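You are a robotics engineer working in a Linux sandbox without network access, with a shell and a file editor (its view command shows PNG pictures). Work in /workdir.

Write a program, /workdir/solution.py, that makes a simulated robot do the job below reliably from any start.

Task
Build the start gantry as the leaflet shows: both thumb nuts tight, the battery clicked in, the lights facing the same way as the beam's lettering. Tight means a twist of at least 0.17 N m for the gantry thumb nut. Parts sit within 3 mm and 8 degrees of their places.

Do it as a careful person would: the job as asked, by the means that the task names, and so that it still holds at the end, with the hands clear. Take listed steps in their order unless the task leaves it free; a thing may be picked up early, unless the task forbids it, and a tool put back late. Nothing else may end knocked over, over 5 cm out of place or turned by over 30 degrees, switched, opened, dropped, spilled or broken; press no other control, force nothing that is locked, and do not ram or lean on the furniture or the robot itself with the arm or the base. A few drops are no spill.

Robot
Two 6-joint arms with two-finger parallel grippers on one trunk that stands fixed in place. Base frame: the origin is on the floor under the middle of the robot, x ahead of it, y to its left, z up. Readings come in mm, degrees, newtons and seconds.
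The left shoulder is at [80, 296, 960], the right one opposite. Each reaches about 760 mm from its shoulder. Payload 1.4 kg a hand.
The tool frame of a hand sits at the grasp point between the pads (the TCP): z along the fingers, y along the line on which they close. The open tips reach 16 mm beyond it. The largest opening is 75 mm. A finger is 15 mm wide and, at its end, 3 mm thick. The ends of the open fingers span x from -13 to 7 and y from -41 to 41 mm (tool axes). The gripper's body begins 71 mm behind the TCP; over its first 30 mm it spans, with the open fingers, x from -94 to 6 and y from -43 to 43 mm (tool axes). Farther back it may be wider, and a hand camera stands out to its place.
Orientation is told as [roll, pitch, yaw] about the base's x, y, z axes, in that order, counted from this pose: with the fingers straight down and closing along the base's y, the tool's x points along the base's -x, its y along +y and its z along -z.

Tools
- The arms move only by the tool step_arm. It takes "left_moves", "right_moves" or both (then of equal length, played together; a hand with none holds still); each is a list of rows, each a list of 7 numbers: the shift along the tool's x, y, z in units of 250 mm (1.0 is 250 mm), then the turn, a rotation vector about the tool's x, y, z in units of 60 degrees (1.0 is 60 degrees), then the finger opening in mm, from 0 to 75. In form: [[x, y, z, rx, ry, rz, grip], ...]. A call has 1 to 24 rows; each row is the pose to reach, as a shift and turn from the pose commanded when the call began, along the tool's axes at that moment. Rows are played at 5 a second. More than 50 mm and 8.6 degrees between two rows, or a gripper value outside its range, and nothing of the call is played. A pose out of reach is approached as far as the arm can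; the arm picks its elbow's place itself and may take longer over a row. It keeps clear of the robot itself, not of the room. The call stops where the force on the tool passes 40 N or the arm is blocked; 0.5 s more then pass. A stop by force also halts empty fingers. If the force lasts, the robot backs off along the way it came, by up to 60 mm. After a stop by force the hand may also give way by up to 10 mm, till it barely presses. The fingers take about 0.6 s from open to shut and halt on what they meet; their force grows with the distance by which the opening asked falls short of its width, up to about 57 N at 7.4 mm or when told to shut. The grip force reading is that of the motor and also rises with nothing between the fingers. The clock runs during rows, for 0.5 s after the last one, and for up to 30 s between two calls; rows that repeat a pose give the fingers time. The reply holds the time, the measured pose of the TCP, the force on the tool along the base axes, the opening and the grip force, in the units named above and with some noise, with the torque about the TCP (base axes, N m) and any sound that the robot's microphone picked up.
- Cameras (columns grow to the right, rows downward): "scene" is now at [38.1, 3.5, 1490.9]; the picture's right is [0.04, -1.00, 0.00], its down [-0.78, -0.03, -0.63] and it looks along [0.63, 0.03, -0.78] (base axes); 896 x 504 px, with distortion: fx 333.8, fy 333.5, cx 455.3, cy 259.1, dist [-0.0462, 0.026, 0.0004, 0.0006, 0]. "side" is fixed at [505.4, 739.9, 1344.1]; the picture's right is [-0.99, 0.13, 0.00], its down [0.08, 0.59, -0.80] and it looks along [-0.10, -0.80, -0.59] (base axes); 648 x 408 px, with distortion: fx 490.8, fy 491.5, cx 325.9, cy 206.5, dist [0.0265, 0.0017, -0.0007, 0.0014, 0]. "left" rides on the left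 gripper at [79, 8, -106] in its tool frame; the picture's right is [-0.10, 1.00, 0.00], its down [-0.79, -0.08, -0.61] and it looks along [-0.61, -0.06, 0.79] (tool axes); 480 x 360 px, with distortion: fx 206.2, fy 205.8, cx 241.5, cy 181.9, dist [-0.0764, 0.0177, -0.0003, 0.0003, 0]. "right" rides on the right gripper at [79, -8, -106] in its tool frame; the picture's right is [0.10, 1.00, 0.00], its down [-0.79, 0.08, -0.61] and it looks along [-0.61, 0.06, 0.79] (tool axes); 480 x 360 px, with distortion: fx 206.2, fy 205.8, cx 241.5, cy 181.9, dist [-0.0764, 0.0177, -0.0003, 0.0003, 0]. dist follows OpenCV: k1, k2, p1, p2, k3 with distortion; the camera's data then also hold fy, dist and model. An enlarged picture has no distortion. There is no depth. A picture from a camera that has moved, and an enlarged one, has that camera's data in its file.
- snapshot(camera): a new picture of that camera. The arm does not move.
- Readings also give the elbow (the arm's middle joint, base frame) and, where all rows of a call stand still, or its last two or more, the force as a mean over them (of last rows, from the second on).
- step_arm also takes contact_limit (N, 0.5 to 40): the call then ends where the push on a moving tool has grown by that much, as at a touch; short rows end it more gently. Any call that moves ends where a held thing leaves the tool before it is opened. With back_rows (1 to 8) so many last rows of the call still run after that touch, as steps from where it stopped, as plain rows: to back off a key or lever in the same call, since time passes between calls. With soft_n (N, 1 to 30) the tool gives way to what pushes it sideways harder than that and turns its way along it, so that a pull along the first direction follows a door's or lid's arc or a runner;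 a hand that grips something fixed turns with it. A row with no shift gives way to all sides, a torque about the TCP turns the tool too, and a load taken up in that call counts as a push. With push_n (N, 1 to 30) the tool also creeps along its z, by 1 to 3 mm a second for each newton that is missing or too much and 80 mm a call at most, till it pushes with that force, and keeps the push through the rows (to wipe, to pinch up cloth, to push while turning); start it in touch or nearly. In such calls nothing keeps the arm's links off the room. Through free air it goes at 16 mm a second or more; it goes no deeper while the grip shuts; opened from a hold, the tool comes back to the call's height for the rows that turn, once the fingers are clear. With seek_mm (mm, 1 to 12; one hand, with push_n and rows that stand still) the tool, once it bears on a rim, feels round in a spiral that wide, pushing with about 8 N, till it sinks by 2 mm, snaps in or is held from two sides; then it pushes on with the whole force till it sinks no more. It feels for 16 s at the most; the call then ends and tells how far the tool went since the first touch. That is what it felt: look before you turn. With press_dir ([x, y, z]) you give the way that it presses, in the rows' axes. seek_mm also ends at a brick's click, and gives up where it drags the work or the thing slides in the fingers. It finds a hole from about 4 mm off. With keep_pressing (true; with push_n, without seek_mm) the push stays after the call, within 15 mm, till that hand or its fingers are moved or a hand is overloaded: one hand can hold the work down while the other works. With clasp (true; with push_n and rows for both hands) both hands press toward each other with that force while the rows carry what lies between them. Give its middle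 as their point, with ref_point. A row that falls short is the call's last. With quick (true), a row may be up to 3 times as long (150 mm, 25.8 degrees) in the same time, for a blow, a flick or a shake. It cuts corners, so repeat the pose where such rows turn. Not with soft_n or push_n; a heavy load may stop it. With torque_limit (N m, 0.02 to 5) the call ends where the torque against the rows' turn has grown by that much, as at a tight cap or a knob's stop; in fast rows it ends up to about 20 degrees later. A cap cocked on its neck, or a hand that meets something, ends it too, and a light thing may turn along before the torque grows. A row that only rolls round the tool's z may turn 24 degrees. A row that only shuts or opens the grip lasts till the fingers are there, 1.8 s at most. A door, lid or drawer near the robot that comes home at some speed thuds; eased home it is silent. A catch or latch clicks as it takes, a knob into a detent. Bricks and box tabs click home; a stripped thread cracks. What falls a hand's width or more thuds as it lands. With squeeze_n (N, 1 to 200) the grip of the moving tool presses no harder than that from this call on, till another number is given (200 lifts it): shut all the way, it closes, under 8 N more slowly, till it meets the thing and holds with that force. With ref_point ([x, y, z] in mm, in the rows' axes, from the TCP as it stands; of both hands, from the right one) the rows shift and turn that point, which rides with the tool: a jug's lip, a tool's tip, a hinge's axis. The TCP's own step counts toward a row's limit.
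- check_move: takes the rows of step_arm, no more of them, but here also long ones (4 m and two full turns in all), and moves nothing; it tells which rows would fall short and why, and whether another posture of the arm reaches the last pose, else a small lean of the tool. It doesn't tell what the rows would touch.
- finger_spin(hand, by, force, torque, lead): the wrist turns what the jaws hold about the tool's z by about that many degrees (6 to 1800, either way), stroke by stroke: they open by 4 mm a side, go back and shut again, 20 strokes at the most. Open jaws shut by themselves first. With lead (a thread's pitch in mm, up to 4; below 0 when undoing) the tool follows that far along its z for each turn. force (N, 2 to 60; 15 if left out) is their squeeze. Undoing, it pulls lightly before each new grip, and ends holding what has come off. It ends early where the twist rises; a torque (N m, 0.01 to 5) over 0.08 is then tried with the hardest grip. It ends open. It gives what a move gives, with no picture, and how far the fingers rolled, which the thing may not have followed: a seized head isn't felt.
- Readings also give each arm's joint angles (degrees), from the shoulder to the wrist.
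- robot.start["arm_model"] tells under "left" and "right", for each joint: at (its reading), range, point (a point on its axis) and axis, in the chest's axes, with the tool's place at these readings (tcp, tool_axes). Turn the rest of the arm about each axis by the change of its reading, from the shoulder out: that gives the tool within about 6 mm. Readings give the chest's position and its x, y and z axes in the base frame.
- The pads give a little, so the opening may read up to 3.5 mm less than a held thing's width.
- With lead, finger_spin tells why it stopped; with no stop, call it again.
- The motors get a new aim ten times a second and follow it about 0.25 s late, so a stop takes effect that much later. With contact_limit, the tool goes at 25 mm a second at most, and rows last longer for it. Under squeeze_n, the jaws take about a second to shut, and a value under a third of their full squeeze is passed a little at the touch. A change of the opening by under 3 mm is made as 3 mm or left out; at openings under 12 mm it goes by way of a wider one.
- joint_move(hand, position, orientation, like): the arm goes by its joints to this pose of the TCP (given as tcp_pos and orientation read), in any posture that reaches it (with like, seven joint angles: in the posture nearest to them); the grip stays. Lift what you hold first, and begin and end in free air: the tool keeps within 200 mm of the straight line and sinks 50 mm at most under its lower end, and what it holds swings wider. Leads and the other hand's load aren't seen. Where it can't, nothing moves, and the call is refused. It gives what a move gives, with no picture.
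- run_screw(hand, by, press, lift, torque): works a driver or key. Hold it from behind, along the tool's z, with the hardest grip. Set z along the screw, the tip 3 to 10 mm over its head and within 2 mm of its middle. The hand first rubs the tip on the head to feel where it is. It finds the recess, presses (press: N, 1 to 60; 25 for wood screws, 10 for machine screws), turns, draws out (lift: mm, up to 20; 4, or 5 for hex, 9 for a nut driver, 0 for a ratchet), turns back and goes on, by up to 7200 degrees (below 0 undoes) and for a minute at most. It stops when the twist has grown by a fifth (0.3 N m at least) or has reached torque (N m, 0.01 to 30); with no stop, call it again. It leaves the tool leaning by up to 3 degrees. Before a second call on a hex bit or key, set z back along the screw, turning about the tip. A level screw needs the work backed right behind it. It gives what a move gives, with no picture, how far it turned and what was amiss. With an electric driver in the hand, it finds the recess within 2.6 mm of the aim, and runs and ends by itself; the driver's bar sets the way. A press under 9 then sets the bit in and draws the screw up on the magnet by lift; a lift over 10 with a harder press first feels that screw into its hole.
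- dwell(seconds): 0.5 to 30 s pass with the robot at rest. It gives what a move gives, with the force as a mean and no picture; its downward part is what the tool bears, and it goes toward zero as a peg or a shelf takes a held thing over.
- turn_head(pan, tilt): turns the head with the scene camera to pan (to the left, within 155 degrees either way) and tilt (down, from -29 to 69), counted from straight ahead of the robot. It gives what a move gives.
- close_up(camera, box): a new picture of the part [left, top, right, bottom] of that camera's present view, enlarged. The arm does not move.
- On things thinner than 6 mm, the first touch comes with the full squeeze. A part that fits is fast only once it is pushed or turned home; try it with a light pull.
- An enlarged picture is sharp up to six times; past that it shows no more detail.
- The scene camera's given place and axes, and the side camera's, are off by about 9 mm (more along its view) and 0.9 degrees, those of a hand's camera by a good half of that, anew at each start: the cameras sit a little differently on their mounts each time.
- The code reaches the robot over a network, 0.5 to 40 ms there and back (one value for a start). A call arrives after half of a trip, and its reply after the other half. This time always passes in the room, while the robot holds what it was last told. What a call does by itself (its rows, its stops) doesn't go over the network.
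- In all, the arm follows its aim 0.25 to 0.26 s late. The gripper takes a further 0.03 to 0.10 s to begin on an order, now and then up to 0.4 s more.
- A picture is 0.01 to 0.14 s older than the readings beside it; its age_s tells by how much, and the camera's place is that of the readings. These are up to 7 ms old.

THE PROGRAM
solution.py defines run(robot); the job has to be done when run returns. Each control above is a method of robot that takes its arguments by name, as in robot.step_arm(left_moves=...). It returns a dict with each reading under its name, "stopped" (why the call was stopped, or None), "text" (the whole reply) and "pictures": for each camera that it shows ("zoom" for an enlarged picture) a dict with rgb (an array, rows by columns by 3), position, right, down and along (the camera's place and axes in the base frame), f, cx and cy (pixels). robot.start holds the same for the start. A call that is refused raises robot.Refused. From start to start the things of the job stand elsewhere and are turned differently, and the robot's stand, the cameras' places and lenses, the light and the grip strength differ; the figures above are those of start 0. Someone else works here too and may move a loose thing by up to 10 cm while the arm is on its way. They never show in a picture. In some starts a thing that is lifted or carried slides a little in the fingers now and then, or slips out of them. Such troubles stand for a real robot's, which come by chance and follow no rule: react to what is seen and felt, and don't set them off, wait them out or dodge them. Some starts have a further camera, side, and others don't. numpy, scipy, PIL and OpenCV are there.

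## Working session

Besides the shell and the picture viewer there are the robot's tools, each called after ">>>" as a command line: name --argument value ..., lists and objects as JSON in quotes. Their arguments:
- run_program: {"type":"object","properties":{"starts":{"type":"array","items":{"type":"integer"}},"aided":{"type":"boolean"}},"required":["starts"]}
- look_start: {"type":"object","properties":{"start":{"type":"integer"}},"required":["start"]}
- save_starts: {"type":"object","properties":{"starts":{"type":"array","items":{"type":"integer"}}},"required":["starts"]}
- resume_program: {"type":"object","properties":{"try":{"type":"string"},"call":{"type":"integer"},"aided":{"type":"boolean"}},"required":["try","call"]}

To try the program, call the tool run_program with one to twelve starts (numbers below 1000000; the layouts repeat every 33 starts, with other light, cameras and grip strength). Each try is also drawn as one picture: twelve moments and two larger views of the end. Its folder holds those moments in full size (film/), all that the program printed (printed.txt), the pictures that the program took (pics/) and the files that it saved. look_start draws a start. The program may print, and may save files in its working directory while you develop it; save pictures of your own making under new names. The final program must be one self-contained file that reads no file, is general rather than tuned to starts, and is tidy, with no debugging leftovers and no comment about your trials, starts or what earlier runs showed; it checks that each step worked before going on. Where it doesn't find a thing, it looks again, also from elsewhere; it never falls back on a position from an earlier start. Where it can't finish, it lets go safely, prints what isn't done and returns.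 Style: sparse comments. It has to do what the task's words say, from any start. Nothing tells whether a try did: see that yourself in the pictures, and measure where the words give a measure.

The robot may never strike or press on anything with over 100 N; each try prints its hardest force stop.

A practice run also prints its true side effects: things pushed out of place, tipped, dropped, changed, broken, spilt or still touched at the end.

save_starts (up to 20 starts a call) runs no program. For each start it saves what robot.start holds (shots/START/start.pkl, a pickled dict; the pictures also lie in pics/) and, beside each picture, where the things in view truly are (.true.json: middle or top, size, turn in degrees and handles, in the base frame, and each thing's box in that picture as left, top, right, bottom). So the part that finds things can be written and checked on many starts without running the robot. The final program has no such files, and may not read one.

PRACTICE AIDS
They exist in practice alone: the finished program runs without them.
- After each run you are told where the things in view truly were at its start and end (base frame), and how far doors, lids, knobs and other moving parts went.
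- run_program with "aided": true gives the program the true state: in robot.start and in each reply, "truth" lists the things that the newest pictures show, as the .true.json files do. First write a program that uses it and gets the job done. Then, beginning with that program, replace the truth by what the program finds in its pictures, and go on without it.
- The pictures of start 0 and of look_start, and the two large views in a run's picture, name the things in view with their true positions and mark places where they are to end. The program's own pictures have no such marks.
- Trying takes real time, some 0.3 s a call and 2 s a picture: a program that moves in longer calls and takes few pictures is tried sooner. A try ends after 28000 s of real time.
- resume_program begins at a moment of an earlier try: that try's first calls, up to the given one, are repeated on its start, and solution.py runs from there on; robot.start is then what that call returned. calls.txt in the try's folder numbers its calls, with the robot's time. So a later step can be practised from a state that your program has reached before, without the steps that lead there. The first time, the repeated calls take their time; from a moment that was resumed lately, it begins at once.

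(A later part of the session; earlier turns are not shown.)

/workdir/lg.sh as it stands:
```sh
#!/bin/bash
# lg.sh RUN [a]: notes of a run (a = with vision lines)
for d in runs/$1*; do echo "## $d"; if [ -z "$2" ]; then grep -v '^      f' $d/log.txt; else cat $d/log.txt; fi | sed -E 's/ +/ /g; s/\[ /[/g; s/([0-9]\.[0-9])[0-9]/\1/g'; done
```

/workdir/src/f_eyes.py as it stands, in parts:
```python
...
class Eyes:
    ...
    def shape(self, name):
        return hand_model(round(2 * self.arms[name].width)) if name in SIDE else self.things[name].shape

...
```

```bash
cd /workdir && ./lg.sh 016_start7 a | grep -n -A200 "== battery" | cut -c1-190 | head -110
```

```text
369: 1008 [648] == battery: left cost 6.1 tilt 0 stop [340. 343. 748.5]
370- f231 652 t1020 left battery b0.8 c0.5 L245 [0.1 2.1 -0.6 0.4 0.4 -0.1] id
371- f232 652 t1020 left battery b0.8 c0.5 L245 [0.1 2. -0.5 0.3 0.4 -0.1]
372- f233 655 t1022 left battery b0.8 c0.5 L242 [0.2 -0. 0. 0.1 -0.1 -0.1]
373- f234 657 t1024 left battery b0.8 c0.5 L240 [-0.4 0.8 0.2 0. -0.2 -0. ]
374- 1026 [659] width 25.1 of 26.0 force 59.7
375- f235 661 t1028 left battery b0.8 c0.7 L199 [-0.7 0.7 -0.3 -0.2 0.1 0.1]
376- f236 663 t1030 left battery b0.8 c0.4 L199 [-0.1 0. -0. -0. 0.1 0.1]
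377- 1036 [669] put down at height -0.9 off [-6.6 0.6 -0.5 -0.3 1.5 0.3]
378- f237 673 t1040 left battery b0.8 c0.3 L244 [0. -0. -1. 0.2 0.4 -0.1] id
379- f238 673 t1040 left battery b0.8 c0.3 L244 [0. -0. -0.9 0.1 0.5 -0. ]
380: 1040 [674] == battery: left cost 2.5 tilt 15 stop None
381- f239 677 t1047 left battery b0.8 c0.8 L243 [-0.6 -0.2 -1. 1.1 0.5 -0.2] id
382- f240 677 t1047 left battery b0.8 c0.8 L243 [-0.6 -0.1 -0.6 0.5 0.2 -0.1]
383- f241 680 t1050 left battery b0.7 c0.7 L241 [0.2 -0. 0.6 0.6 0.1 0. ]
384- f242 682 t1052 left battery b0.7 c0.3 L241 [-0.4 -0.2 1.2 0.4 0.2 0. ]
385- 1054 [684] width 25.3 of 26.0 force 60.3
386- f243 686 t1056 left battery b0.7 c0.7 L223 [0.3 -2.6 -8. -2.9 0.6 -0.3]
387- f244 689 t1063 left battery b0.8 c0.7 L221 [-8.9 -0.2 -2.3 0. 6.9 -0.1]
388- f245 690 t1063 left beam b0.8 c0.9 L425 [0.9 2.1 -0.2 0.2 1.6 0.4]
389- f246 692 t1065 left battery b0.7 c0.6 L206 [-0.1 0. 0.2 0.1 0.3 0. ]
390- f247 693 t1065 left beam b0.8 c0.8 L533 [5. 1.6 1.2 -0. -1.7 0.6]
391- f248 700 t1071 left battery b0.6 c0.6 L201 [-0.1 0. 0.1 0. 0.1 0. ]
392- f249 701 t1071 left beam b0.8 c0.8 L500 [1.5 0.6 -0.5 0.1 -1.6 1.2]
393- 1077 [707] aligned [0.4 0.5 10.3 -2.4 -0.5 -1.2] sd [2.0 1.0 0.4 0.1 0.7 0.5]
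394- 1078 [708] sunk [0.7 1.3 6.3 -2.3 -0.5 -1.1]
395- 1083 [709] wiggled [0.8 1.4 5.7 -2.2 0.2 -1.5]
396- f250 710 t1083 left battery b0.6 c0.6 L197 [0. 0. 0.1 0. 0.1 0. ]
397- f251 711 t1083 left beam b0.8 c0.8 L501 [0.2 -0.8 -0. -0.1 -1.8 0.4]
398- 1083 [711] seen [1.2 -0.2 5.6 -3.0 0.3 -1.7]
399- f252 713 t1085 left battery b0.6 c0.5 L204 [0. 0. 0.1 0. -0. 0. ]
400- f253 714 t1085 left beam b0.8 c0.7 L518 [1.3 -0. 2.5 -0.3 -1.9 0.5]
401- f254 716 t1085 scene beam b0.8 c0.8 L1098 [-8.3 -1.6 -4.7 0.7 2.7 -1.8]
402- f255 721 t1089 left battery b0.6 c0.5 L205 [0. 0. 0.1 0. -0.1 0. ]
403- f256 722 t1089 left beam b0.8 c0.8 L544 [7.4 2.2 3.6 -0.4 -2.4 1. ]
404- f257 723 t1089 scene battery b0.9 c0.7 L11 [-2.3 -0.5 -2. 0.1 0.1 -0.1]
405- f258 724 t1089 scene beam b0.7 c0.8 L1104 [-5. -1.7 -1.6 0.2 2.2 -0.8]
406- 1095 [729] aligned [0.5 0.5 9.5 0.3 -0.3 -0.1] sd [0.4 0.7 0.6 0.2 0.3 0.3]
407- 1096 [730] sunk [1.4 1.9 6.5 0.7 -0.6 0.0]
408- 1101 [731] wiggled [1.2 1.6 5.9 0.7 0.0 -0.3]
409- f259 732 t1101 left battery b0.6 c0.5 L200 [0. 0.1 0.1 0. -0. -0. ]
410- f260 733 t1101 left beam b0.8 c0.6 L544 [13.2 5.5 4.1 -0.4 -2.2 0.9]
411- 1101 [733] seen [6.5 -9.6 3. -1.5 0.3 -1.2 ]
412- 1102 [734] pressed 6 [6.6 -9.7 2.7 -1.6 0.5 -1.3] [-1.3, -1.5, 7.3]
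413- 1104 [735] pressed 12 [6.3 -10.6 0.6 -2. 1.0 -1.5] [0.4, -1.1, 12.2]
414- 1106 [736] pressed 18 [4.7 -12.7 -3.9 -2.5 1.7 -1.8] [-2.6, 0.8, 17.4]
415- 1108 [737] SAYS stopped in row 7 (left hand): the arm was blocked; the commanded pose is now the measured one ['stops so far: 1', 'stopped in row 7 (left hand): the arm was blocked; the
416- 1109 [738] SAYS None ['stops so far: 1'] []
417- 1109 [738] TROUBLE stopped in row 7 (left hand): the arm was blocked; the commanded pose is now the measured one
418- 1110 [739] SAYS None ['stops so far: 1'] []
419- 1111 [740] SAYS None ['stops so far: 1'] []
420- 1112 [741] SAYS None ['stops so far: 1'] []
421- f261 742 t1112 left battery b0.7 c0.6 L234 [-0.1 0. -0. 0. -0.3 0.1]
422- f262 743 t1112 left beam b0.8 c0.7 L355 [-7.7 -4. -3.1 0.1 -1.4 -0.2]
423- 1114 [744] SAYS None ['stops so far: 1'] []
424- f263 745 t1114 left battery b0.7 c0.5 L206 [0.2 0. 0.2 0. -0.1 0. ]
425- f264 746 t1114 left beam b0.8 c0.7 L543 [5.2 1.9 4.8 -0.4 -1.7 0.6]
426- 1116 [747] SAYS None ['stops so far: 1'] []
427- 1117 [748] SAYS None ['stops so far: 1'] []
428- 1118 [749] SAYS None ['stops so far: 1'] []
429- 1119 [750] SAYS None ['stops so far: 1'] []
430- 1120 [751] SAYS None ['stops so far: 1'] []
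431- 1121 [752] SAYS None ['stops so far: 1'] []
432- f265 753 t1121 left battery b0.7 c0.6 L204 [0.2 0. 0.1 0. -0.2 0.1]
433- f266 754 t1121 left beam b0.8 c0.8 L497 [-4.2 -1.9 -1. 0. -1.8 0. ]
434- 1122 [755] SAYS None ['stops so far: 1'] []
435- 1123 [756] SAYS None ['stops so far: 1'] []
436- 1124 [757] SAYS None ['stops so far: 1'] []
437- 1124 [757] aligned [0.0 1.2 8.9 -0.7 -0.5 0.0] sd [2.2 1.2 0.7 0.2 0.7 0.4 ]
438- 1125 [758] SAYS None ['stops so far: 1'] []
439- 1125 [758] sunk [-0.1 0.2 4.3 -0.9 -0.2 0.0]
440- 1130 [759] SAYS None ['stops so far: 1'] []
441- 1130 [759] wiggled [-0.0 -0.0 3.8 -1.0 0.2 -0.3]
442- f267 760 t1130 left battery b0.7 c0.6 L190 [0.2 0. 0.2 0. -0.2 0. ]
443- f268 761 t1130 left beam b0.8 c0.5 L518 [5.6 2.9 1.8 0. -0.6 0. ]
444- 1130 [761] seen [2.6 -5.6 2.9 -1.5 0.2 -0.3]
445- 1131 [762] SAYS None ['stops so far: 1'] []
446- 1131 [762] pressed 6 [2.9 -5.6 2.2 -1.6 0.3 -0.5 ] [0.9, -1.4, 4.5]
447- 1132 [763] SAYS None ['stops so far: 1'] []
448- 1132 [763] pressed 12 [2.1 -6.7 0.2 -2.0 0.9 -0.7] [2.5, -2.2, 10.8]
449- 1134 [764] SAYS None ['stops so far: 1'] []
450- 1134 [764] pressed 18 [0.9 -8.4 -2.5 -2.4 1.9 -1.2] [0.4, 0.2, 16.4]
451- 1137 [765] SAYS stopped in row 7 (left hand): the arm was blocked; the commanded pose is now the measured one ['stops so far: 2', 'stopped in row 7 (left hand): the arm was blocked; the
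452- 1137 [766] SAYS None ['stops so far: 2'] []
453- 1137 [766] TROUBLE stopped in row 7 (left hand): the arm was blocked; the commanded pose is now the measured one
454- 1138 [767] SAYS None ['stops so far: 2'] []
455- 1139 [768] SAYS None ['stops so far: 2'] []
456- 1141 [769] SAYS None ['stops so far: 2'] []
457- f269 770 t1141 left battery b0.7 c0.6 L229 [-0.1 0.1 -0.1 -0.1 -0.2 0.1]
458- f270 771 t1141 left beam b0.8 c0.7 L332 [-10.3 -4.1 -5. 0.4 -2. -1.2]
459- 1143 [772] SAYS None ['stops so far: 2'] []
460- f271 773 t1143 left battery b0.7 c0.5 L207 [0.2 0. 0.2 -0. -0.1 0.1]
461- f272 774 t1143 left beam b0.8 c0.6 L536 [6.6 1.5 5.9 -0.5 -2.4 0.9]
462- 1143 [774] TROUBLE a pose is out of the left arm's reach
463- 1144 [775] SAYS None ['stops so far: 2'] []
464- 1145 [776] SAYS None ['stops so far: 2'] []
465- 1150 [777] SAYS None ['stops so far: 2'] []
466- 1156 [778] SAYS None ['stops so far: 2'] []
467- f273 779 t1156 left battery b0.7 c0.6 L224 [-0. -0.2 -0.2 1.5 0. -0.1]
468- 1158 [782] SAYS None ['stops so far: 2'] []
469- 1159 [783] SAYS None ['stops so far: 2'] []
470- 1160 [784] SAYS None ['stops so far: 2'] []
471- 1161 [785] SAYS None ['stops so far: 2'] []
472- 1161 [785] put down at height -0.8 off [-5.3 -3.7 0.5 -1.3 1.2 0.2]
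473- 1162 [786] SAYS None ['stops so far: 2'] []
474- 1163 [787] SAYS None ['stops so far: 2'] []
475- 1165 [788] SAYS None ['stops so far: 2'] []
476- f274 789 t1165 left battery b0.8 c0.7 L241 [-0.2 2. -6.4 1.2 0.3 0.1] id
477- f275 789 t1165 left battery b0.8 c0.7 L242 [-0.2 1.7 -5.8 2.5 0.9 0.4]
478: 1165 [790] == battery: left cost 2.7 tilt 30 stop None
```

```bash
cd /workdir && ls runs/016_start7 | head -5; python3 mont.py 3 1.0 runs/016_start7/f24[3-9]*.jpg runs/016_start7/f25[14]*.jpg; cat mont.py
```

```text
calls.txt
f001_table.jpg
f002_leaflet.jpg
f003_base.jpg
f004_beam.jpg
import cv2,sys,numpy as np
def mont(files,out,cols=3,crop=None,scale=1):
    ims=[]
    for f in files:
        im=cv2.imread(f) if isinstance(f,str) else f
        if crop: im=im[crop[1]:crop[3],crop[0]:crop[2]]
        if scale!=1: im=cv2.resize(im,None,fx=scale,fy=scale,interpolation=cv2.INTER_AREA if scale<1 else cv2.INTER_CUBIC)
        im=im.copy()
        if isinstance(f,str): cv2.putText(im,f[-40:],(2,12),0,0.4,(0,0,255),1)
        ims.append(im)
    h=max(i.shape[0] for i in ims);w=max(i.shape[1] for i in ims)
    rows=(len(ims)+cols-1)//cols
    M=np.zeros((rows*h,cols*w,3),np.uint8)
    for k,i in enumerate(ims): M[k//cols*h:k//cols*h+i.shape[0],k%cols*w:k%cols*w+i.shape[1]]=i
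    cv2.imwrite(out,M)
if __name__=='__main__':
    cols=int(sys.argv[1]); scale=float(sys.argv[2])
    mont(sys.argv[3:],'v/m.png',cols,None,scale)
```

View /workdir/v/m.png

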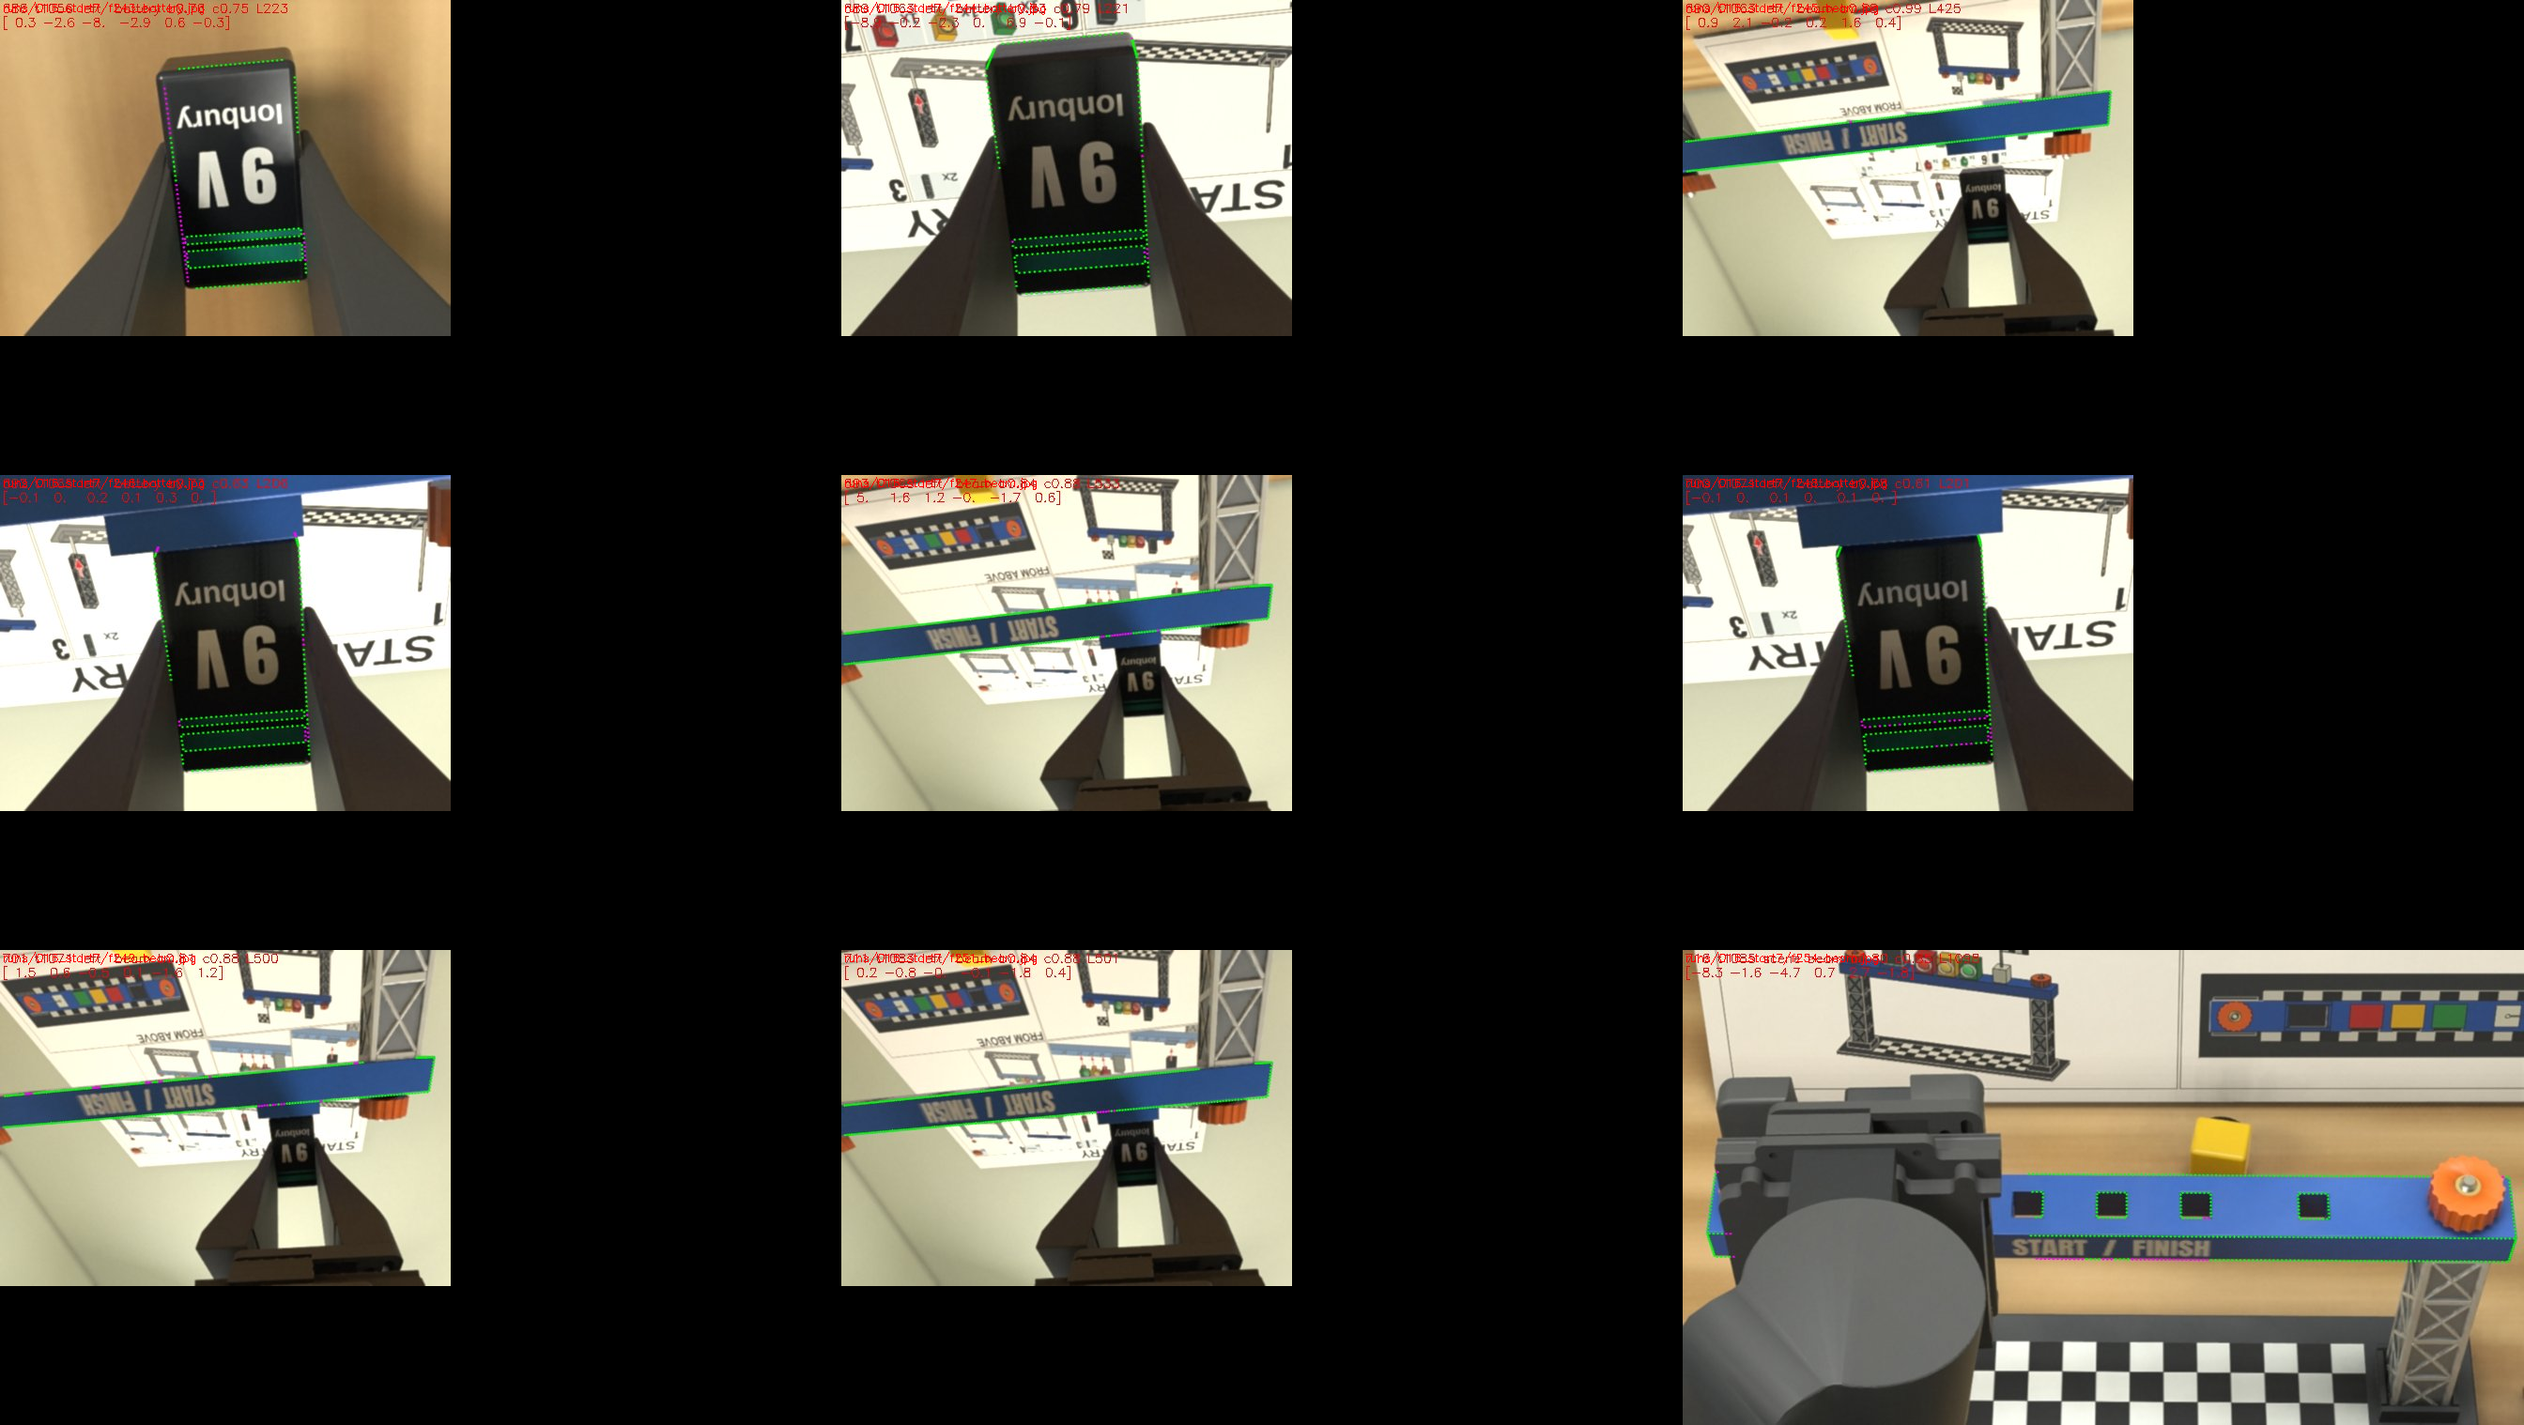

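```bash
cd /workdir && ./lg.sh 016_start28 | grep -v "SAYS None \['stops" | cut -c1-170 | grep -v "turned\|   nut\| nut \[" | head -90
```

```text
## runs/016_start28
 6 [5] SAYS None ['taken'] []
 54 [46] site [400. 10.] 90 cost 6.7 from [442.2 16.6]
 54 [46] == staging nut 2 blocking True later None left 7.3 to [420. 340. 739.5]
 62 [51] TROUBLE the nut 2 is no longer there
 70 [55] == staging nut 2 blocking True later None left 7.3 to [420. 340. 739.5]
 75 [60] TROUBLE the nut 2 does not lie as expected
 82 [64] waiting ['nut 2']
 82 [65] TROUBLE the place for the base is not clear
 87 [68] site [410. 20.] 85 cost 4.6 from [442.3 16.5]
 87 [68] waiting []
 92 [71] nut 1 seems gone in left camera
 110 [92] width 5.8 of 6 force 53.6
 111 [93] width 5.8 of 6 force 52.9
 113 [94] carry sag {'left': np.float64(5.60102291246335), 'right': np.float64(6.48194659222763)} weight {'left': 4.0, 'right': 4.0} off [-3.6 0.8 -5.6 -0.1 1.3 0.2]
 114 [95] carry sag {'left': np.float64(1.457043257876103), 'right': np.float64(1.573147097870105)} weight {'left': np.float64(5.62886368927525), 'right': np.float64(5.83
 116 [96] carry sag {'left': np.float64(-1.573091691969603), 'right': np.float64(-1.73835617860982)} weight {'left': np.float64(5.62886368927525), 'right': np.float64(5.8
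 118 [97] carry sag {'left': np.float64(-4.45117392307975), 'right': np.float64(-4.71889039107236)} weight {'left': np.float64(5.62886368927525), 'right': np.float64(5.83
 128 [106] base off site [2.4 -1.7 -0.0 -0.0 0.3 0.7]
 128 [107] == tower 1: left cost 1.2 tilt 30 stop None
 146 [121] width 23.5 of 24 force 52.6
 168 [143] aligned [-0.7 -6.5 169.7 -2.4 0.2 0.2] sd [0.6 0.5 0.6 0.1 0.2 0.4]
 170 [144] sunk [-0.6 -6.7 169.7 -2.4 0.1 0.2]
 175 [145] wiggled [-0.5 -6.4 169.4 -2.3 0.0 0.1]
 175 [147] seen [-0.5 -6.3 169.4 -2.3 0.0 0.0]
 189 [168] aligned [-1.6 -4.6 156.0 -1.0 1.1 0.0] sd [1.2 0.7 1.6 0.2 0.5 0.4]
 190 [169] sunk [-2. -6.2 146.5 -0.1 0.7 0.0]
 190 [171] seen [-2. -6.2 146.5 -0.1 0.7 0.0]
 193 [172] lowered [-0.1 -16.2 97.4 -2.8 0.4 0.6]
 197 [175] lowered [-4.4 -23.3 24.4 -3.8 0.9 0.4]
 199 [178] lowered [-8.3 -29.0 22.7 -5.2 1.5 0.7]
 201 [181] pressed 6 [-7.2 -28.5 22.5 -5.2 1.5 1.2] [1.9, -0.5, 5.9]
 206 [187] seated [0. -0. -0. 0. 0. 0.]
 206 [188] == tower 2: left cost 1.4 tilt 45 stop None
 220 [202] width 23.5 of 24 force 52.7
 246 [225] aligned [-0.7 -1.0 154.8 -0.1 -0.1 0.6] sd [1.6 1.0 0.9 0.3 0.2 0.5]
 248 [226] sunk [-0.9 -1.7 143.7 0.6 -0.7 0.6]
 248 [228] seen [-0.8 -1.7 143.7 0.6 -0.7 0.6]
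 250 [229] lowered [-3.5 -9.4 88.0 -1.8 0.3 -0.1]
 254 [232] lowered [-16.3 -3.6 20.8 -1.2 2.7 -1.1]
 256 [235] lowered [-16.0 -5.8 16.1 -1.9 2.7 -1.2]
 258 [238] pressed 6 [-15.9 -4.8 15.4 -2.0 2.4 -1.2] [0.1, -0.5, 6.4]
 262 [244] seated [-0. -0. -0. 0. -0. -0.]
 262 [245] == beam: left cost 3.0 tilt 15 stop None
 273 [251] TROUBLE the beam is no longer there
 275 [254] == beam: left cost 3.0 tilt 15 stop None
 286 [263] TROUBLE the beam is no longer there
 290 [267] beam seems gone in scene camera
 290 [267] nut 2 seems gone in scene camera
 290 [270] == beam: left cost 6.3 tilt 0 stop [300. 20. 740.]
 308 [278] SAYS stopped in row 4 (left hand): the force on the tool passed its limit at 40 N (the readings are from after the stop); the commanded pose is now the measure
 309 [279] TROUBLE stopped in row 4 (left hand): the force on the tool passed its limit at 40 N (the readings are from after the stop); the commanded pose is now the meas
 313 [283] == beam: left cost 6.2 tilt 0 stop [300. 20. 740.]
 330 [296] width 25.8 of 26 force 53.3
 359 [311] put down at height 15.0 off [-0.1 4.8 17.2 0.8 -0.0 -0.0]
 363 [316] nut 1 seems gone in scene camera
 363 [316] == beam: left cost 2.5 tilt 15 stop None
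 372 [322] TROUBLE the beam is no longer there
 374 [326] == beam: left cost 2.5 tilt 15 stop None
 389 [339] width 25.6 of 26 force 53.2
 412 [365] aligned [-1.8 -4.6 33.0 -1.1 0.9 -0.6] sd [0.7 0.6 0.7 0.2 0.2 0.2 ]
 413 [366] sunk [-4.0 -9.3 27.9 -1.7 1.0 -1.2]
 413 [368] seen [-4.0 -9.3 27.9 -1.7 1.0 -1.2]
 415 [369] lowered [-5.8 -11.2 22.2 -2.6 1.7 -0.9]
 417 [372] lowered [-7.1 -12.5 9.0 -2.8 2.1 -0.4]
 419 [375] pressed 6 [-8.1 -12.8 6.7 -2.9 2.2 -0.5] [-0.5, -0.4, 3.3]
 424 [381] seated [0. 0. -0. -0. -0. -0.]
 424 [382] == nut 1: left cost 2.9 tilt 0 stop None
 432 [387] TROUBLE the nut 1 does not lie as expected
 434 [390] == nut 1: left cost 2.7 tilt 0 stop None
 448 [403] width 24.5 of 25.2 force 52.4
 475 [425] aligned [-11.3 -18.0 22.1 -4.0 2.9 -0.1] sd [1. 1. 0.9 0.3 0.3 0.6]
 476 [426] sunk [-13.5 -18.9 23.2 -3.9 3.9 -0.0]
 481 [427] wiggled [-13.3 -18.6 22.9 -3.8 3.9 -0.0]
 481 [429] seen [-11.1 -16.7 23. -3.8 3.9 0.1]
 503 [450] aligned [-21.2 -14.8 22.9 -3.6 4.6 -0.8] sd [0.8 1.1 0.8 0.6 0.2 1.4]
 504 [451] sunk [-22.8 -16.7 23.5 -3.9 5.3 -0.8]
 509 [452] wiggled [-23.2 -16.5 23.3 -3.6 5.8 -0.8]
 509 [454] seen [-13.9 -14.9 22.9 -3.7 4.9 0.3]
 531 [475] aligned [-20.4 -13.3 23.1 -3.4 4.3 -0.9 ] sd [1.1 1.2 0.8 0.6 0.2 2.0]
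 532 [476] sunk [-22.7 -15.2 23.7 -3.5 5.2 -0.8]
 537 [477] wiggled [-22.8 -15.1 23.5 -3.2 5.8 -1. ]
 537 [479] seen [-14.5 -14.0 23.2 -3.3 5.4 -0.4]
 559 [500] aligned [-21.9 -12.2 22.5 -3.1 4.7 -1.0] sd [0.9 1.2 0.8 0.5 0.2 1.6]
 560 [501] sunk [-24.3 -13.4 23.8 -3.0 5.7 -0.9]
 565 [502] wiggled [-24.3 -13.2 23.7 -2.8 6.1 -0.9]
 565 [504] seen [-15.6 -13.1 23.5 -2.8 5.7 -0.6]
 587 [525] aligned [-20.5 -11.2 22.5 -2.8 4.6 -0.9] sd [0.8 1.0 0.8 0.6 0.2 1.8]
 589 [526] sunk [-22.8 -12.4 23.7 -2.6 5.8 -0.7]
 593 [527] wiggled [-22.7 -12.2 23.5 -2.2 6.4 -0.8]
```

```bash
cd /workdir && ./lg.sh 016_start9 | grep -v "SAYS None \['stops" | cut -c1-150 | grep -v "turned\|   nut\| nut \[\|width\|lowered\|pressed" | tail -48;  ./lg.sh 016_start17 | grep -v "SAYS None \['stops" | cut -c1-150 | grep  "==\|TROUBLE\|site\|waiting\|gone" | head -30
```

```text
 270 [251] TROUBLE stopped in row 4 (right hand): the force on the tool passed its limit at 40 N (the readings are from after the stop); the commanded
 288 [277] aligned [0.8 -1.0 34.6 -0.8 -1.5 -0. ] sd [0.4 0.4 0.4 0.1 0.1 0.1]
 289 [278] sunk [-0.1 0.0 24.4 0.1 -0.8 0.0]
 289 [280] seen [0.8 -0.2 24.8 0.1 -0.8 -0.1]
 300 [293] seated [-0.1 -0.1 -1.6 -0.0 -0.1 -0.0]
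 300 [294] flag seems gone in scene camera
 300 [294] red light seems gone in scene camera
 300 [298] == nut 1: left cost 2.9 tilt 0 stop None
 346 [337] aligned [0.0 -0.3 13.4 -0.1 -0.4 -0.1] sd [0.3 0.4 0.3 0.2 0.2 0.5]
 347 [338] sunk [0.3 0.0 7.8 0.4 -0.8 -0.1 ]
 352 [339] wiggled [0.1 0.5 6.9 0.6 -1.0 -0.2]
 352 [341] seen [0.5 -0.4 7.5 0.4 -0.9 -0.3]
 356 [352] aligned [-0.1 -0.1 13.0 -0.0 -0.4 0.4] sd [0.2 0.2 0.3 0.1 0.2 0.5]
 358 [353] sunk [0.2 0.6 7.0 0.6 -0.8 0.4]
 362 [354] wiggled [-0.9 2.0 -1.7 1.7 -1.0 0.5]
 362 [356] seen [-0.8 1.4 -1.8 1.6 -0.9 0.5]
 369 [363] seated [0.0 0.8 -0.7 -0.5 0.6 0.9]
 369 [363] == screw nut 1 left stroke 234.0
 605 [466] SAYS stopped in row 4 (left hand): the torque grew by the amount asked; the commanded pose is now the measured one ['stops so far: 1, the h
 606 [467] stopped stopped in row 4 (left hand): the torque grew by the amount asked; the commanded pose is now the measured one
 638 [479] SAYS stopped in row 7 (left hand): the held thing left the tool; the commanded pose is now the measured one ['stops so far: 1, the hardest 
 639 [480] stopped stopped in row 7 (left hand): the held thing left the tool; the commanded pose is now the measured one
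 659 [490] SAYS stopped in row 19 (left hand): the held thing left the tool; the commanded pose is now the measured one ['stops so far: 1, the hardest
 660 [491] stopped stopped in row 19 (left hand): the held thing left the tool; the commanded pose is now the measured one
 685 [501] SAYS stopped in row 24 (left hand): the held thing left the tool; the commanded pose is now the measured one ['stops so far: 1, the hardest
 686 [502] stopped stopped in row 24 (left hand): the held thing left the tool; the commanded pose is now the measured one
 698 [511] == nut 2: left cost 7.3 tilt 0 stop [320. -20. 739.5]
 727 [533] put down at height 0.1 off [-4.2 4.2 0.4 1.0 0.5 0.4]
 731 [538] == nut 2: right cost 2.7 tilt 0 stop None
 759 [561] aligned [0.1 -0.2 12.5 0.2 -0.1 -0.3 ] sd [0.2 0.2 0.3 0.2 0.2 0.5]
 760 [562] sunk [-0.5 0.3 5.9 1.0 0.4 -0.3]
 760 [564] seen [-0.1 0.6 6.3 1.0 0.3 -0.3]
 764 [567] SAYS None ['heard: thud', 'stops so far: 1, the hardest at 40 N'] []
 767 [571] seated [0. -0. 0. -0. -0. 0.]
 767 [571] == screw nut 2 right stroke 241.7999999999998
 771 [576] TROUBLE the nut 2 is no longer there
 773 [578] == screw nut 2 right stroke 241.7999999999998
 777 [583] TROUBLE the nut 2 is no longer there
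 781 [586] == screw nut 2 right stroke 241.7999999999998
 785 [591] TROUBLE the nut 2 is no longer there
 787 [593] == screw nut 2 right stroke 241.7999999999998
 791 [598] TROUBLE the nut 2 is no longer there
 793 [600] == screw nut 2 right stroke 241.7999999999998
 797 [605] TROUBLE the nut 2 is no longer there
 799 [607] == screw nut 2 right stroke 241.7999999999998
 803 [612] TROUBLE the nut 2 is no longer there
 805 [614] == screw nut 2 right stroke 241.7999999999998
 809 [619] TROUBLE the nut 2 is no longer there
 52 [49] site [420. 20.] 85 cost 8.3 from [459.1 17.4]
 52 [49] == staging battery blocking False later None left 6.0 to [308.5 359.9 748.5 ]
 80 [73] == staging yellow light blocking True later None right 5.6 to [541.3 -379.2 740. ]
 110 [97] waiting ['nut 1']
 152 [132] base off site [-0.9 -0.1 0.0 0.1 0.2 -0.0]
 152 [133] == tower 1: left cost 1.2 tilt 30 stop None
 190 [177] == tower 2: left cost 1.4 tilt 45 stop None
 313 [321] TROUBLE the tower 2 did not go in
 366 [384] == beam: left cost 2.8 tilt 15 stop None
 403 [430] TROUBLE no way was found to bring the nut 1 to its place
 406 [433] TROUBLE no way was found to bring the nut 1 to its place
 408 [436] TROUBLE no way was found to bring the nut 1 to its place
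 410 [439] TROUBLE no way was found to bring the nut 1 to its place
 412 [442] TROUBLE no way was found to bring the nut 1 to its place
 414 [445] TROUBLE no way was found to bring the nut 1 to its place
 416 [448] TROUBLE no way was found to bring the nut 1 to its place
```

```bash
cd /workdir && ./lg.sh 016_start28 a | grep -v "SAYS None \['stops\|carry" | cut -c1-130 | sed -n '1,400p' | awk '/== tower 1/{p=1} p{print; n++} n>32{exit}'; ./lg.sh 016_start28 a | grep -v "SAYS None \['stops\|carry" | cut -c1-130 | awk '/site \[400/{p=1} p{print; n++} n>24{exit}'
```

```text
 128 [107] == tower 1: left cost 1.2 tilt 30 stop None
 f047 110 t135 left tower 1 b0.6 c0.8 L258 [-9.4 14.1 -2.7 0.1 3.1 -9.1] id
 f048 110 t135 left tower 1 b0.6 c0.8 L242 [-13.7 12. 4.6 1.2 0.8 1.6]
 f049 113 t138 left tower 1 b0.6 c0.6 L234 [5.6 -3.5 11.4 0.6 -0.4 -1. ]
 f050 116 t141 left tower 1 b0.6 c0.6 L258 [1.9 -0. 9.3 1.1 0.5 -1.4]
 146 [121] width 23.5 of 24 force 52.6
 f051 123 t147 left tower 1 b0.8 c0.7 L248 [-1.8 -1.7 12. -1.7 3. 0.2]
 f052 125 t150 left tower 1 b0.7 c0.1 L261 [-0. 0.1 0. 0.1 0.3 0.1]
 f053 126 t150 left base b0.6 c0.9 L522 [-6.8 -3.2 1.1 -0.5 1. -0.5]
 f054 128 t152 left tower 1 b0.6 c-0.1 L259 [0. 0. -0.1 0.1 0.1 0.1]
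 f055 129 t152 left base b0.6 c0.9 L351 [-2.3 1. 1.2 -0.6 0.6 -0.3]
 f056 136 t160 left tower 1 b0.6 c-0.0 L261 [-0.4 0.4 -0. 0.3 0.3 -0.2]
 f057 137 t160 left base b0.6 c0.9 L391 [-0.1 -0.4 0.8 -0.1 0.5 -0.2]
 168 [143] aligned [-0.7 -6.5 169.7 -2.4 0.2 0.2] sd [0.6 0.5 0.6 0.1 0.2 0.4]
 170 [144] sunk [-0.6 -6.7 169.7 -2.4 0.1 0.2]
 175 [145] wiggled [-0.5 -6.4 169.4 -2.3 0.0 0.1]
 f058 146 t175 left tower 1 b0.6 c-0.0 L262 [-0.4 0.4 -0.1 0.2 0.2 -0.2]
 f059 147 t175 left base b0.5 c0.9 L371 [-0.7 1.7 0.8 -0.4 0.3 -0.4]
 175 [147] seen [-0.5 -6.3 169.4 -2.3 0.0 0.0]
 f060 149 t176 left tower 1 b0.6 c-0.0 L260 [-0.4 0.3 -0. 0.2 0.1 -0. ]
 f061 150 t176 left base b0.6 c0.9 L363 [-0.8 3.1 2.7 -0.8 0.1 -0.7]
 f062 151 t176 scene tower 1 b0.6 c0.8 L115 [4.7 -14.8 -1.5 -1.1 -0.5 -0.3]
 f063 152 t176 scene base b0.8 c0.8 L2714 [15.6 -9.8 0.1 0.2 -0.3 0.5]
 f064 159 t183 left tower 1 b0.2 c-0.2 L251 [1.2 4.2 -6. 0.2 -0.4 -0.5]
 f065 160 t183 left base b0.0 c0.0 L513 [-7.7 -0.8 -2.5 0.4 0.3 -0.6]
 f066 161 t183 scene tower 1 b0.7 c0.8 L123 [3.9 0.8 -4.3 -0.4 -0.6 0.3]
 f067 162 t183 scene base b0.8 c0.8 L2659 [-0.1 -0.1 0.3 0.2 -0.3 0. ]
 189 [168] aligned [-1.6 -4.6 156.0 -1.0 1.1 0.0] sd [1.2 0.7 1.6 0.2 0.5 0.4]
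 190 [169] sunk [-2. -6.2 146.5 -0.1 0.7 0.0]
 f068 170 t190 left tower 1 b0.3 c0.2 L237 [5. 11.1 0.6 -0. -0.1 0.1]
 f069 171 t190 left base b0.5 c0.9 L552 [-12.5 0.4 -1.9 0.4 0.3 0.5]
 190 [171] seen [-2. -6.2 146.5 -0.1 0.7 0.0]
 193 [172] lowered [-0.1 -16.2 97.4 -2.8 0.4 0.6]
 54 [46] site [400. 10.] 90 cost 6.7 from [442.2 16.6]
 54 [46] == staging nut 2 blocking True later None left 7.3 to [420. 340. 739.5]
 f028 48 t60 left nut 2 b0.6 c0.9 L155 [-6.7 6.5 27.9 0. 1.2 101.1] id
 f029 48 t60 left nut 2 b0.6 c0.9 L155 [-7.4 6.5 26.2 2.4 2. -1.3]
 f030 51 t62 left nut 2 b0.1 c-0.7 L138 [8.1 -7.9 17.8 0.7 -0.1 -0.3]
 62 [51] TROUBLE the nut 2 is no longer there
 70 [55] == staging nut 2 blocking True later None left 7.3 to [420. 340. 739.5]
 f031 57 t75 left nut 2 b0.1 c-0.7 L73 [-5.5 2.8 12.1 -107.1 49.2 114.6] id
 f032 57 t75 left nut 2 b0.0 c-1.0 L155 [-0.4 0.1 0.9 0. 0. -0.7]
 f033 59 t75 left nut 2 b0.5 c0.9 L157 [0. 0. 0. 0. 0. 0.] id
 f034 60 t75 left nut 2 b0.0 c0.0 L0 [0. 0. 0. 0. 0. 0.] id
 75 [60] TROUBLE the nut 2 does not lie as expected
 82 [64] waiting ['nut 2']
 82 [65] TROUBLE the place for the base is not clear
 87 [68] site [410. 20.] 85 cost 4.6 from [442.3 16.5]
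 87 [68] waiting []
 92 [71] nut 1 seems gone in left camera
 f035 72 t92 left nut 1 b0.6 c0.9 L133 [0. 0. 0. 0. 0. 0.] id
 f036 73 t92 left nut 1 b0.3 c-0.6 L89 [0. 0. 0. 0. 0. 0.] id
 f037 74 t92 left nut 1 b0.4 c0.7 L19 [0. 0. 0. 0. 0. 0.] id
 f038 75 t92 left nut 1 b0.0 c-0.9 L73 [0. 0. 0. 0. 0. 0.] id
 f039 76 t92 left base b0.6 c0.7 L2515 [-17.7 -6.1 9.2 -0.3 1.2 0.1]
 f040 78 t96 left base b0.8 c0.8 L2435 [6. 0.3 14. 0.2 3.4 -0.6]
 f041 82 t99 left base b0.8 c0.8 L2360 [3.1 -0. 15.5 0.5 4. 0.5]
 f042 86 t103 right base b0.8 c0.8 L2393 [7. 4.3 -1.7 -0.2 0.2 0.1]
```

```bash
cd /workdir && ./lg.sh 016_start17 a | grep -v "SAYS None \['stops\|carry" | cut -c1-130 | awk '/== tower 2/{p=1} p{print; n++} n>44{exit}'; ./lg.sh 016_start9 a | grep -v "SAYS None \['stops\|carry" | cut -c1-150 | awk '/== beam/{p=1} p{print; n++} n>16{exit}'
```

```text
 190 [177] == tower 2: left cost 1.4 tilt 45 stop None
 f078 179 t194 left tower 2 b0.7 c0.5 L269 [-1. -2. -0.6 0.1 -0.7 0.4] id
 f079 179 t194 left tower 2 b0.7 c0.5 L270 [-0.9 -2.1 -1. 0. -0. 0.1]
 f080 182 t196 left tower 2 b0.7 c0.2 L256 [-0.6 3.5 -1.1 0.2 0.2 0.1]
 f081 184 t198 left tower 2 b0.7 c0.2 L258 [-0.2 0.6 -0.7 0. 0.1 0.1]
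 202 [188] width 23.5 of 24 force 58.2
 f082 190 t204 left tower 2 b0.6 c0.2 L260 [0.1 -0.8 -0. -0.4 -0.3 -0.1]
 f083 193 t214 left tower 2 b0.6 c-0.0 L260 [0.3 -0. -0.1 -0. -0.1 0.1]
 f084 194 t214 left tower 2 b0.6 c0.0 L255 [3.1 -0.5 -2.6 -0.3 -2.3 0.1]
 f085 195 t214 left base b0.7 c0.0 L80 [0.6 -0.2 0.2 -0.1 -0. 0.1]
 f086 197 t216 left tower 2 b0.6 c0.1 L255 [0. -0. 0.2 -0. -0.1 -0.1]
 f087 198 t216 left base b0.8 c0.0 L84 [-0.2 -2. -0.1 -0.2 0. -0. ]
 f088 200 t217 left tower 2 b0.6 c0.1 L256 [-0.1 -0. 0.1 0. 0.1 -0.1]
 f089 201 t217 left base b0.8 c0.0 L84 [0.3 -0.2 0. -0.1 0. 0.1]
 223 [207] aligned [0.3 0.8 152.3 0.0 -0.1 0.1] sd [0.8 0.6 0.7 0.1 0.3 0.5 ]
 224 [208] sunk [0.4 0.9 150.8 0.1 -0.2 0.1]
 229 [209] wiggled [0.3 1.3 150.5 0.1 -0.2 0.0]
 f090 210 t229 left tower 2 b0.6 c0.1 L255 [-0.2 0.1 0.2 0.1 0.1 -0.1]
 f091 211 t229 left base b0.8 c0.0 L86 [0.5 -1.5 0. -0.1 0. 0.2]
 229 [211] seen [1.4 1.3 150.5 0.1 -0.2 0.0]
 f092 213 t230 left tower 2 b0.6 c0.1 L255 [-0. 0.1 0.1 0. -0. -0.1]
 f093 214 t230 left base b0.8 c0.0 L85 [0.7 -0.9 0. -0.1 -0. 0.2]
 f094 215 t230 scene tower 2 b0.8 c0.9 L90 [-1.2 1.2 -1.5 0.2 0.2 -0.4]
 f095 216 t230 scene base b0.8 c0.8 L1934 [-0. -0. -0. -0.1 0.1 0. ]
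 f096 223 t237 left tower 2 b0.6 c0.0 L256 [-0.2 0.1 0.3 0.1 0.1 -0. ]
 f097 224 t237 left base b0.8 c0.0 L81 [0.2 -0.7 0. -0.1 -0. 0. ]
 f098 225 t237 scene tower 2 b0.8 c0.9 L85 [-0.3 0.1 -0.7 0. 0.1 -0.3]
 f099 226 t237 scene base b0.8 c0.8 L1970 [-0.1 0. 0.1 -0.1 0. -0. ]
 238 [227] aligned [-0.3 0.3 155.0 -0.0 -0.0 0.0] sd [0.5 0.3 0.6 0.1 0.2 0.2]
 239 [228] sunk [0.6 1.1 150.3 0.2 -0.4 0.0]
 244 [229] wiggled [0.3 1.1 150.1 0.3 -0.4 -0.0]
 f100 230 t244 left tower 2 b0.6 c0.1 L255 [-0.1 0.1 0.1 0.1 0. -0. ]
 f101 231 t244 left base b0.8 c0.0 L86 [0.3 -0.9 -0. -0.1 0. 0.1]
 244 [231] seen [0.8 1.2 150.0 0.3 -0.4 -0.0]
 f102 233 t246 left tower 2 b0.6 c0.0 L256 [-0.1 0.1 0.1 0.1 0.1 0. ]
 f103 234 t246 left base b0.8 c0.0 L81 [0.6 -1. -0. -0.1 -0. 0.2]
 f104 235 t246 scene tower 2 b0.8 c0.9 L89 [-0.8 1.2 -1.5 0.2 0.2 -0.2]
 f105 236 t246 scene base b0.8 c0.8 L1951 [-0.1 -0.3 0.1 -0. 0. -0. ]
 f106 243 t252 left tower 2 b0.6 c0.0 L255 [-0.1 0.1 0.1 0.1 0. -0. ]
 f107 244 t252 left base b0.8 c0.0 L85 [0. -0.7 -0. -0.1 -0. 0. ]
 f108 245 t252 scene tower 2 b0.8 c0.9 L82 [-0.1 0. -0.3 0. 0. -0.1]
 f109 246 t252 scene base b0.8 c0.8 L2008 [-0.1 -0. 0.1 -0. 0. -0. ]
 257 [251] aligned [0.0 0.9 154.9 -0.2 0.4 0.6] sd [0.5 0.4 0.6 0.1 0.2 0.2]
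 258 [252] sunk [0.6 1.4 150.1 0.1 -0.0 0.6]
 263 [253] wiggled [0.4 1.5 149.2 0.2 -0.0 0.5]
 229 [219] == beam: left cost 4.7 tilt 15 stop None
 f087 221 t234 left beam b0.8 c0.9 L772 [-1.3 3. -11.5 -114.2 -56.7 -126.5] id
 234 [221] TROUBLE the beam does not lie as expected
 237 [224] battery seems gone in scene camera
 f088 225 t237 scene battery b0.2 c-0.3 L124 [0. 0. 0. 0. 0. 0.] id
 f089 226 t237 scene battery b0.1 c-0.3 L186 [0. 0. 0. 0. 0. 0.] id
 f090 227 t237 scene battery b0.6 c0.6 L19 [0. 0. 0. 0. 0. 0.] id
 f091 228 t237 scene battery b0.1 c-0.9 L120 [0. 0. 0. 0. 0. 0.] id
 237 [228] == beam: right cost 3.2 tilt 15 stop None
 f092 231 t249 right beam b0.8 c0.7 L680 [3.4 -1.3 1.7 0.2 0.4 -0.3] id
 f093 231 t249 right beam b0.8 c0.7 L680 [3.5 -1.3 1.7 0.3 -0. -0.3]
 f094 233 t249 right battery b0.6 c0.7 L88 [0. 0. 0. 0. 0. 0.] id
 f095 234 t249 right battery b0.5 c0.9 L37 [0. 0. 0. 0. 0. 0.] id
 f096 235 t249 right battery b0.7 c0.4 L219 [0. 0. 0. 0. 0. 0.] id
 f097 236 t249 right nut 2 b0.7 c0.8 L140 [0. 0. 0. 0. 0. 0.] id
 f098 238 t255 right beam b0.8 c0.9 L583 [-2.6 2.7 0.8 0.2 0.1 0.4]
 f099 241 t258 right beam b0.8 c0.9 L506 [-0.5 0.6 0.2 0. -0. 0.2]
```

```bash
cd /workdir && ./lg.sh 016_start28 a | cut -c1-110 | sed -n '15,31p'; cat > mt.py <<'E'
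"""mt.py RUN k1 k2 ... : montage of trace pictures, each scaled to 480 wide"""
import sys,glob,cv2,numpy as np
d=glob.glob('runs/'+sys.argv[1]+'*')[0]
ims=[]
for k in sys.argv[2:]:
    f=glob.glob(f'{d}/f{int(k):03d}_*')[0] if k.isdigit() else f'{d}/{k}'
    im=cv2.imread(f);s=480/im.shape[1];im=cv2.resize(im,None,fx=s,fy=s,interpolation=cv2.INTER_AREA)
    o=np.zeros((360,480,3),np.uint8);o[:im.shape[0]]=im[:360];cv2.putText(o,k[-20:],(2,354),0,.5,(0,255,255),1);ims.append(o)
c=min(len(ims),3 if len(ims)!=4 else 2)
while len(ims)%c: ims.append(np.zeros_like(ims[0]))
cv2.imwrite('v/m.png',np.vstack([np.hstack(ims[i:i+c]) for i in range(0,len(ims),c)]))
E
python3 mt.py 016_start28 16 17 19 21 28 39
```

```text
 f013 19 t6 scene tower 2 b0.7 c0.9 L254 [0. 0. 0. 0. 0. 0.] id
 f014 20 t6 scene nut 1 b0.7 c0.9 L158 [0. 0. 0. 0. 0. 0.] id
 f015 21 t6 scene nut 2 b0.7 c0.7 L159 [0. 0. 0. 0. 0. 0.] id
 f016 23 t16 left left b0.7 c0.3 L203 [2.9 -4. -7.3 0.2 -0.3 -0.3]
 f017 24 t16 left base b0.7 c0.5 L2344 [-2. 29.9 -39.4 3. -0.1 -1.6]
 f018 26 t21 left left b0.8 c0.4 L193 [-0. 0. 0. -0. -0. -0.2]
 f019 27 t21 left base b0.7 c0.7 L2044 [-4. 6.1 20.7 1.4 2.1 0.6]
 f020 30 t28 left left b0.7 c0.5 L195 [0.1 0.1 -0.1 0.1 -0. -0. ]
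 f021 31 t28 left base b0.7 c0.5 L2152 [4.7 2.7 24.8 1.9 0.5 0.3]
 f022 35 t38 right right b0.8 c0.5 L202 [-1.5 -0.6 2.2 -0.4 -0.2 0.1]
 f023 36 t38 right base b0.8 c0.5 L2376 [-15.9 -16.2 -16.3 0.7 4.5 -3.6]
 f024 39 t45 right right b0.7 c0.3 L204 [0.1 0. -0.1 0.1 -0.1 0. ]
 f025 40 t45 right base b0.8 c0.5 L1913 [1.1 0.1 4.1 -0.3 -0.7 -0.2]
 f026 42 t50 right right b0.8 c0.3 L206 [0. -0. 0.1 0. -0.1 0.1]
 f027 43 t50 right base b0.8 c0.8 L2385 [-1.6 -2.5 -3.4 -0.3 0.1 0.6]
 54 [46] site [400. 10.] 90 cost 6.7 from [442.2 16.6]
 54 [46] == staging nut 2 blocking True later None left 7.3 to [420. 340. 739.5]
```

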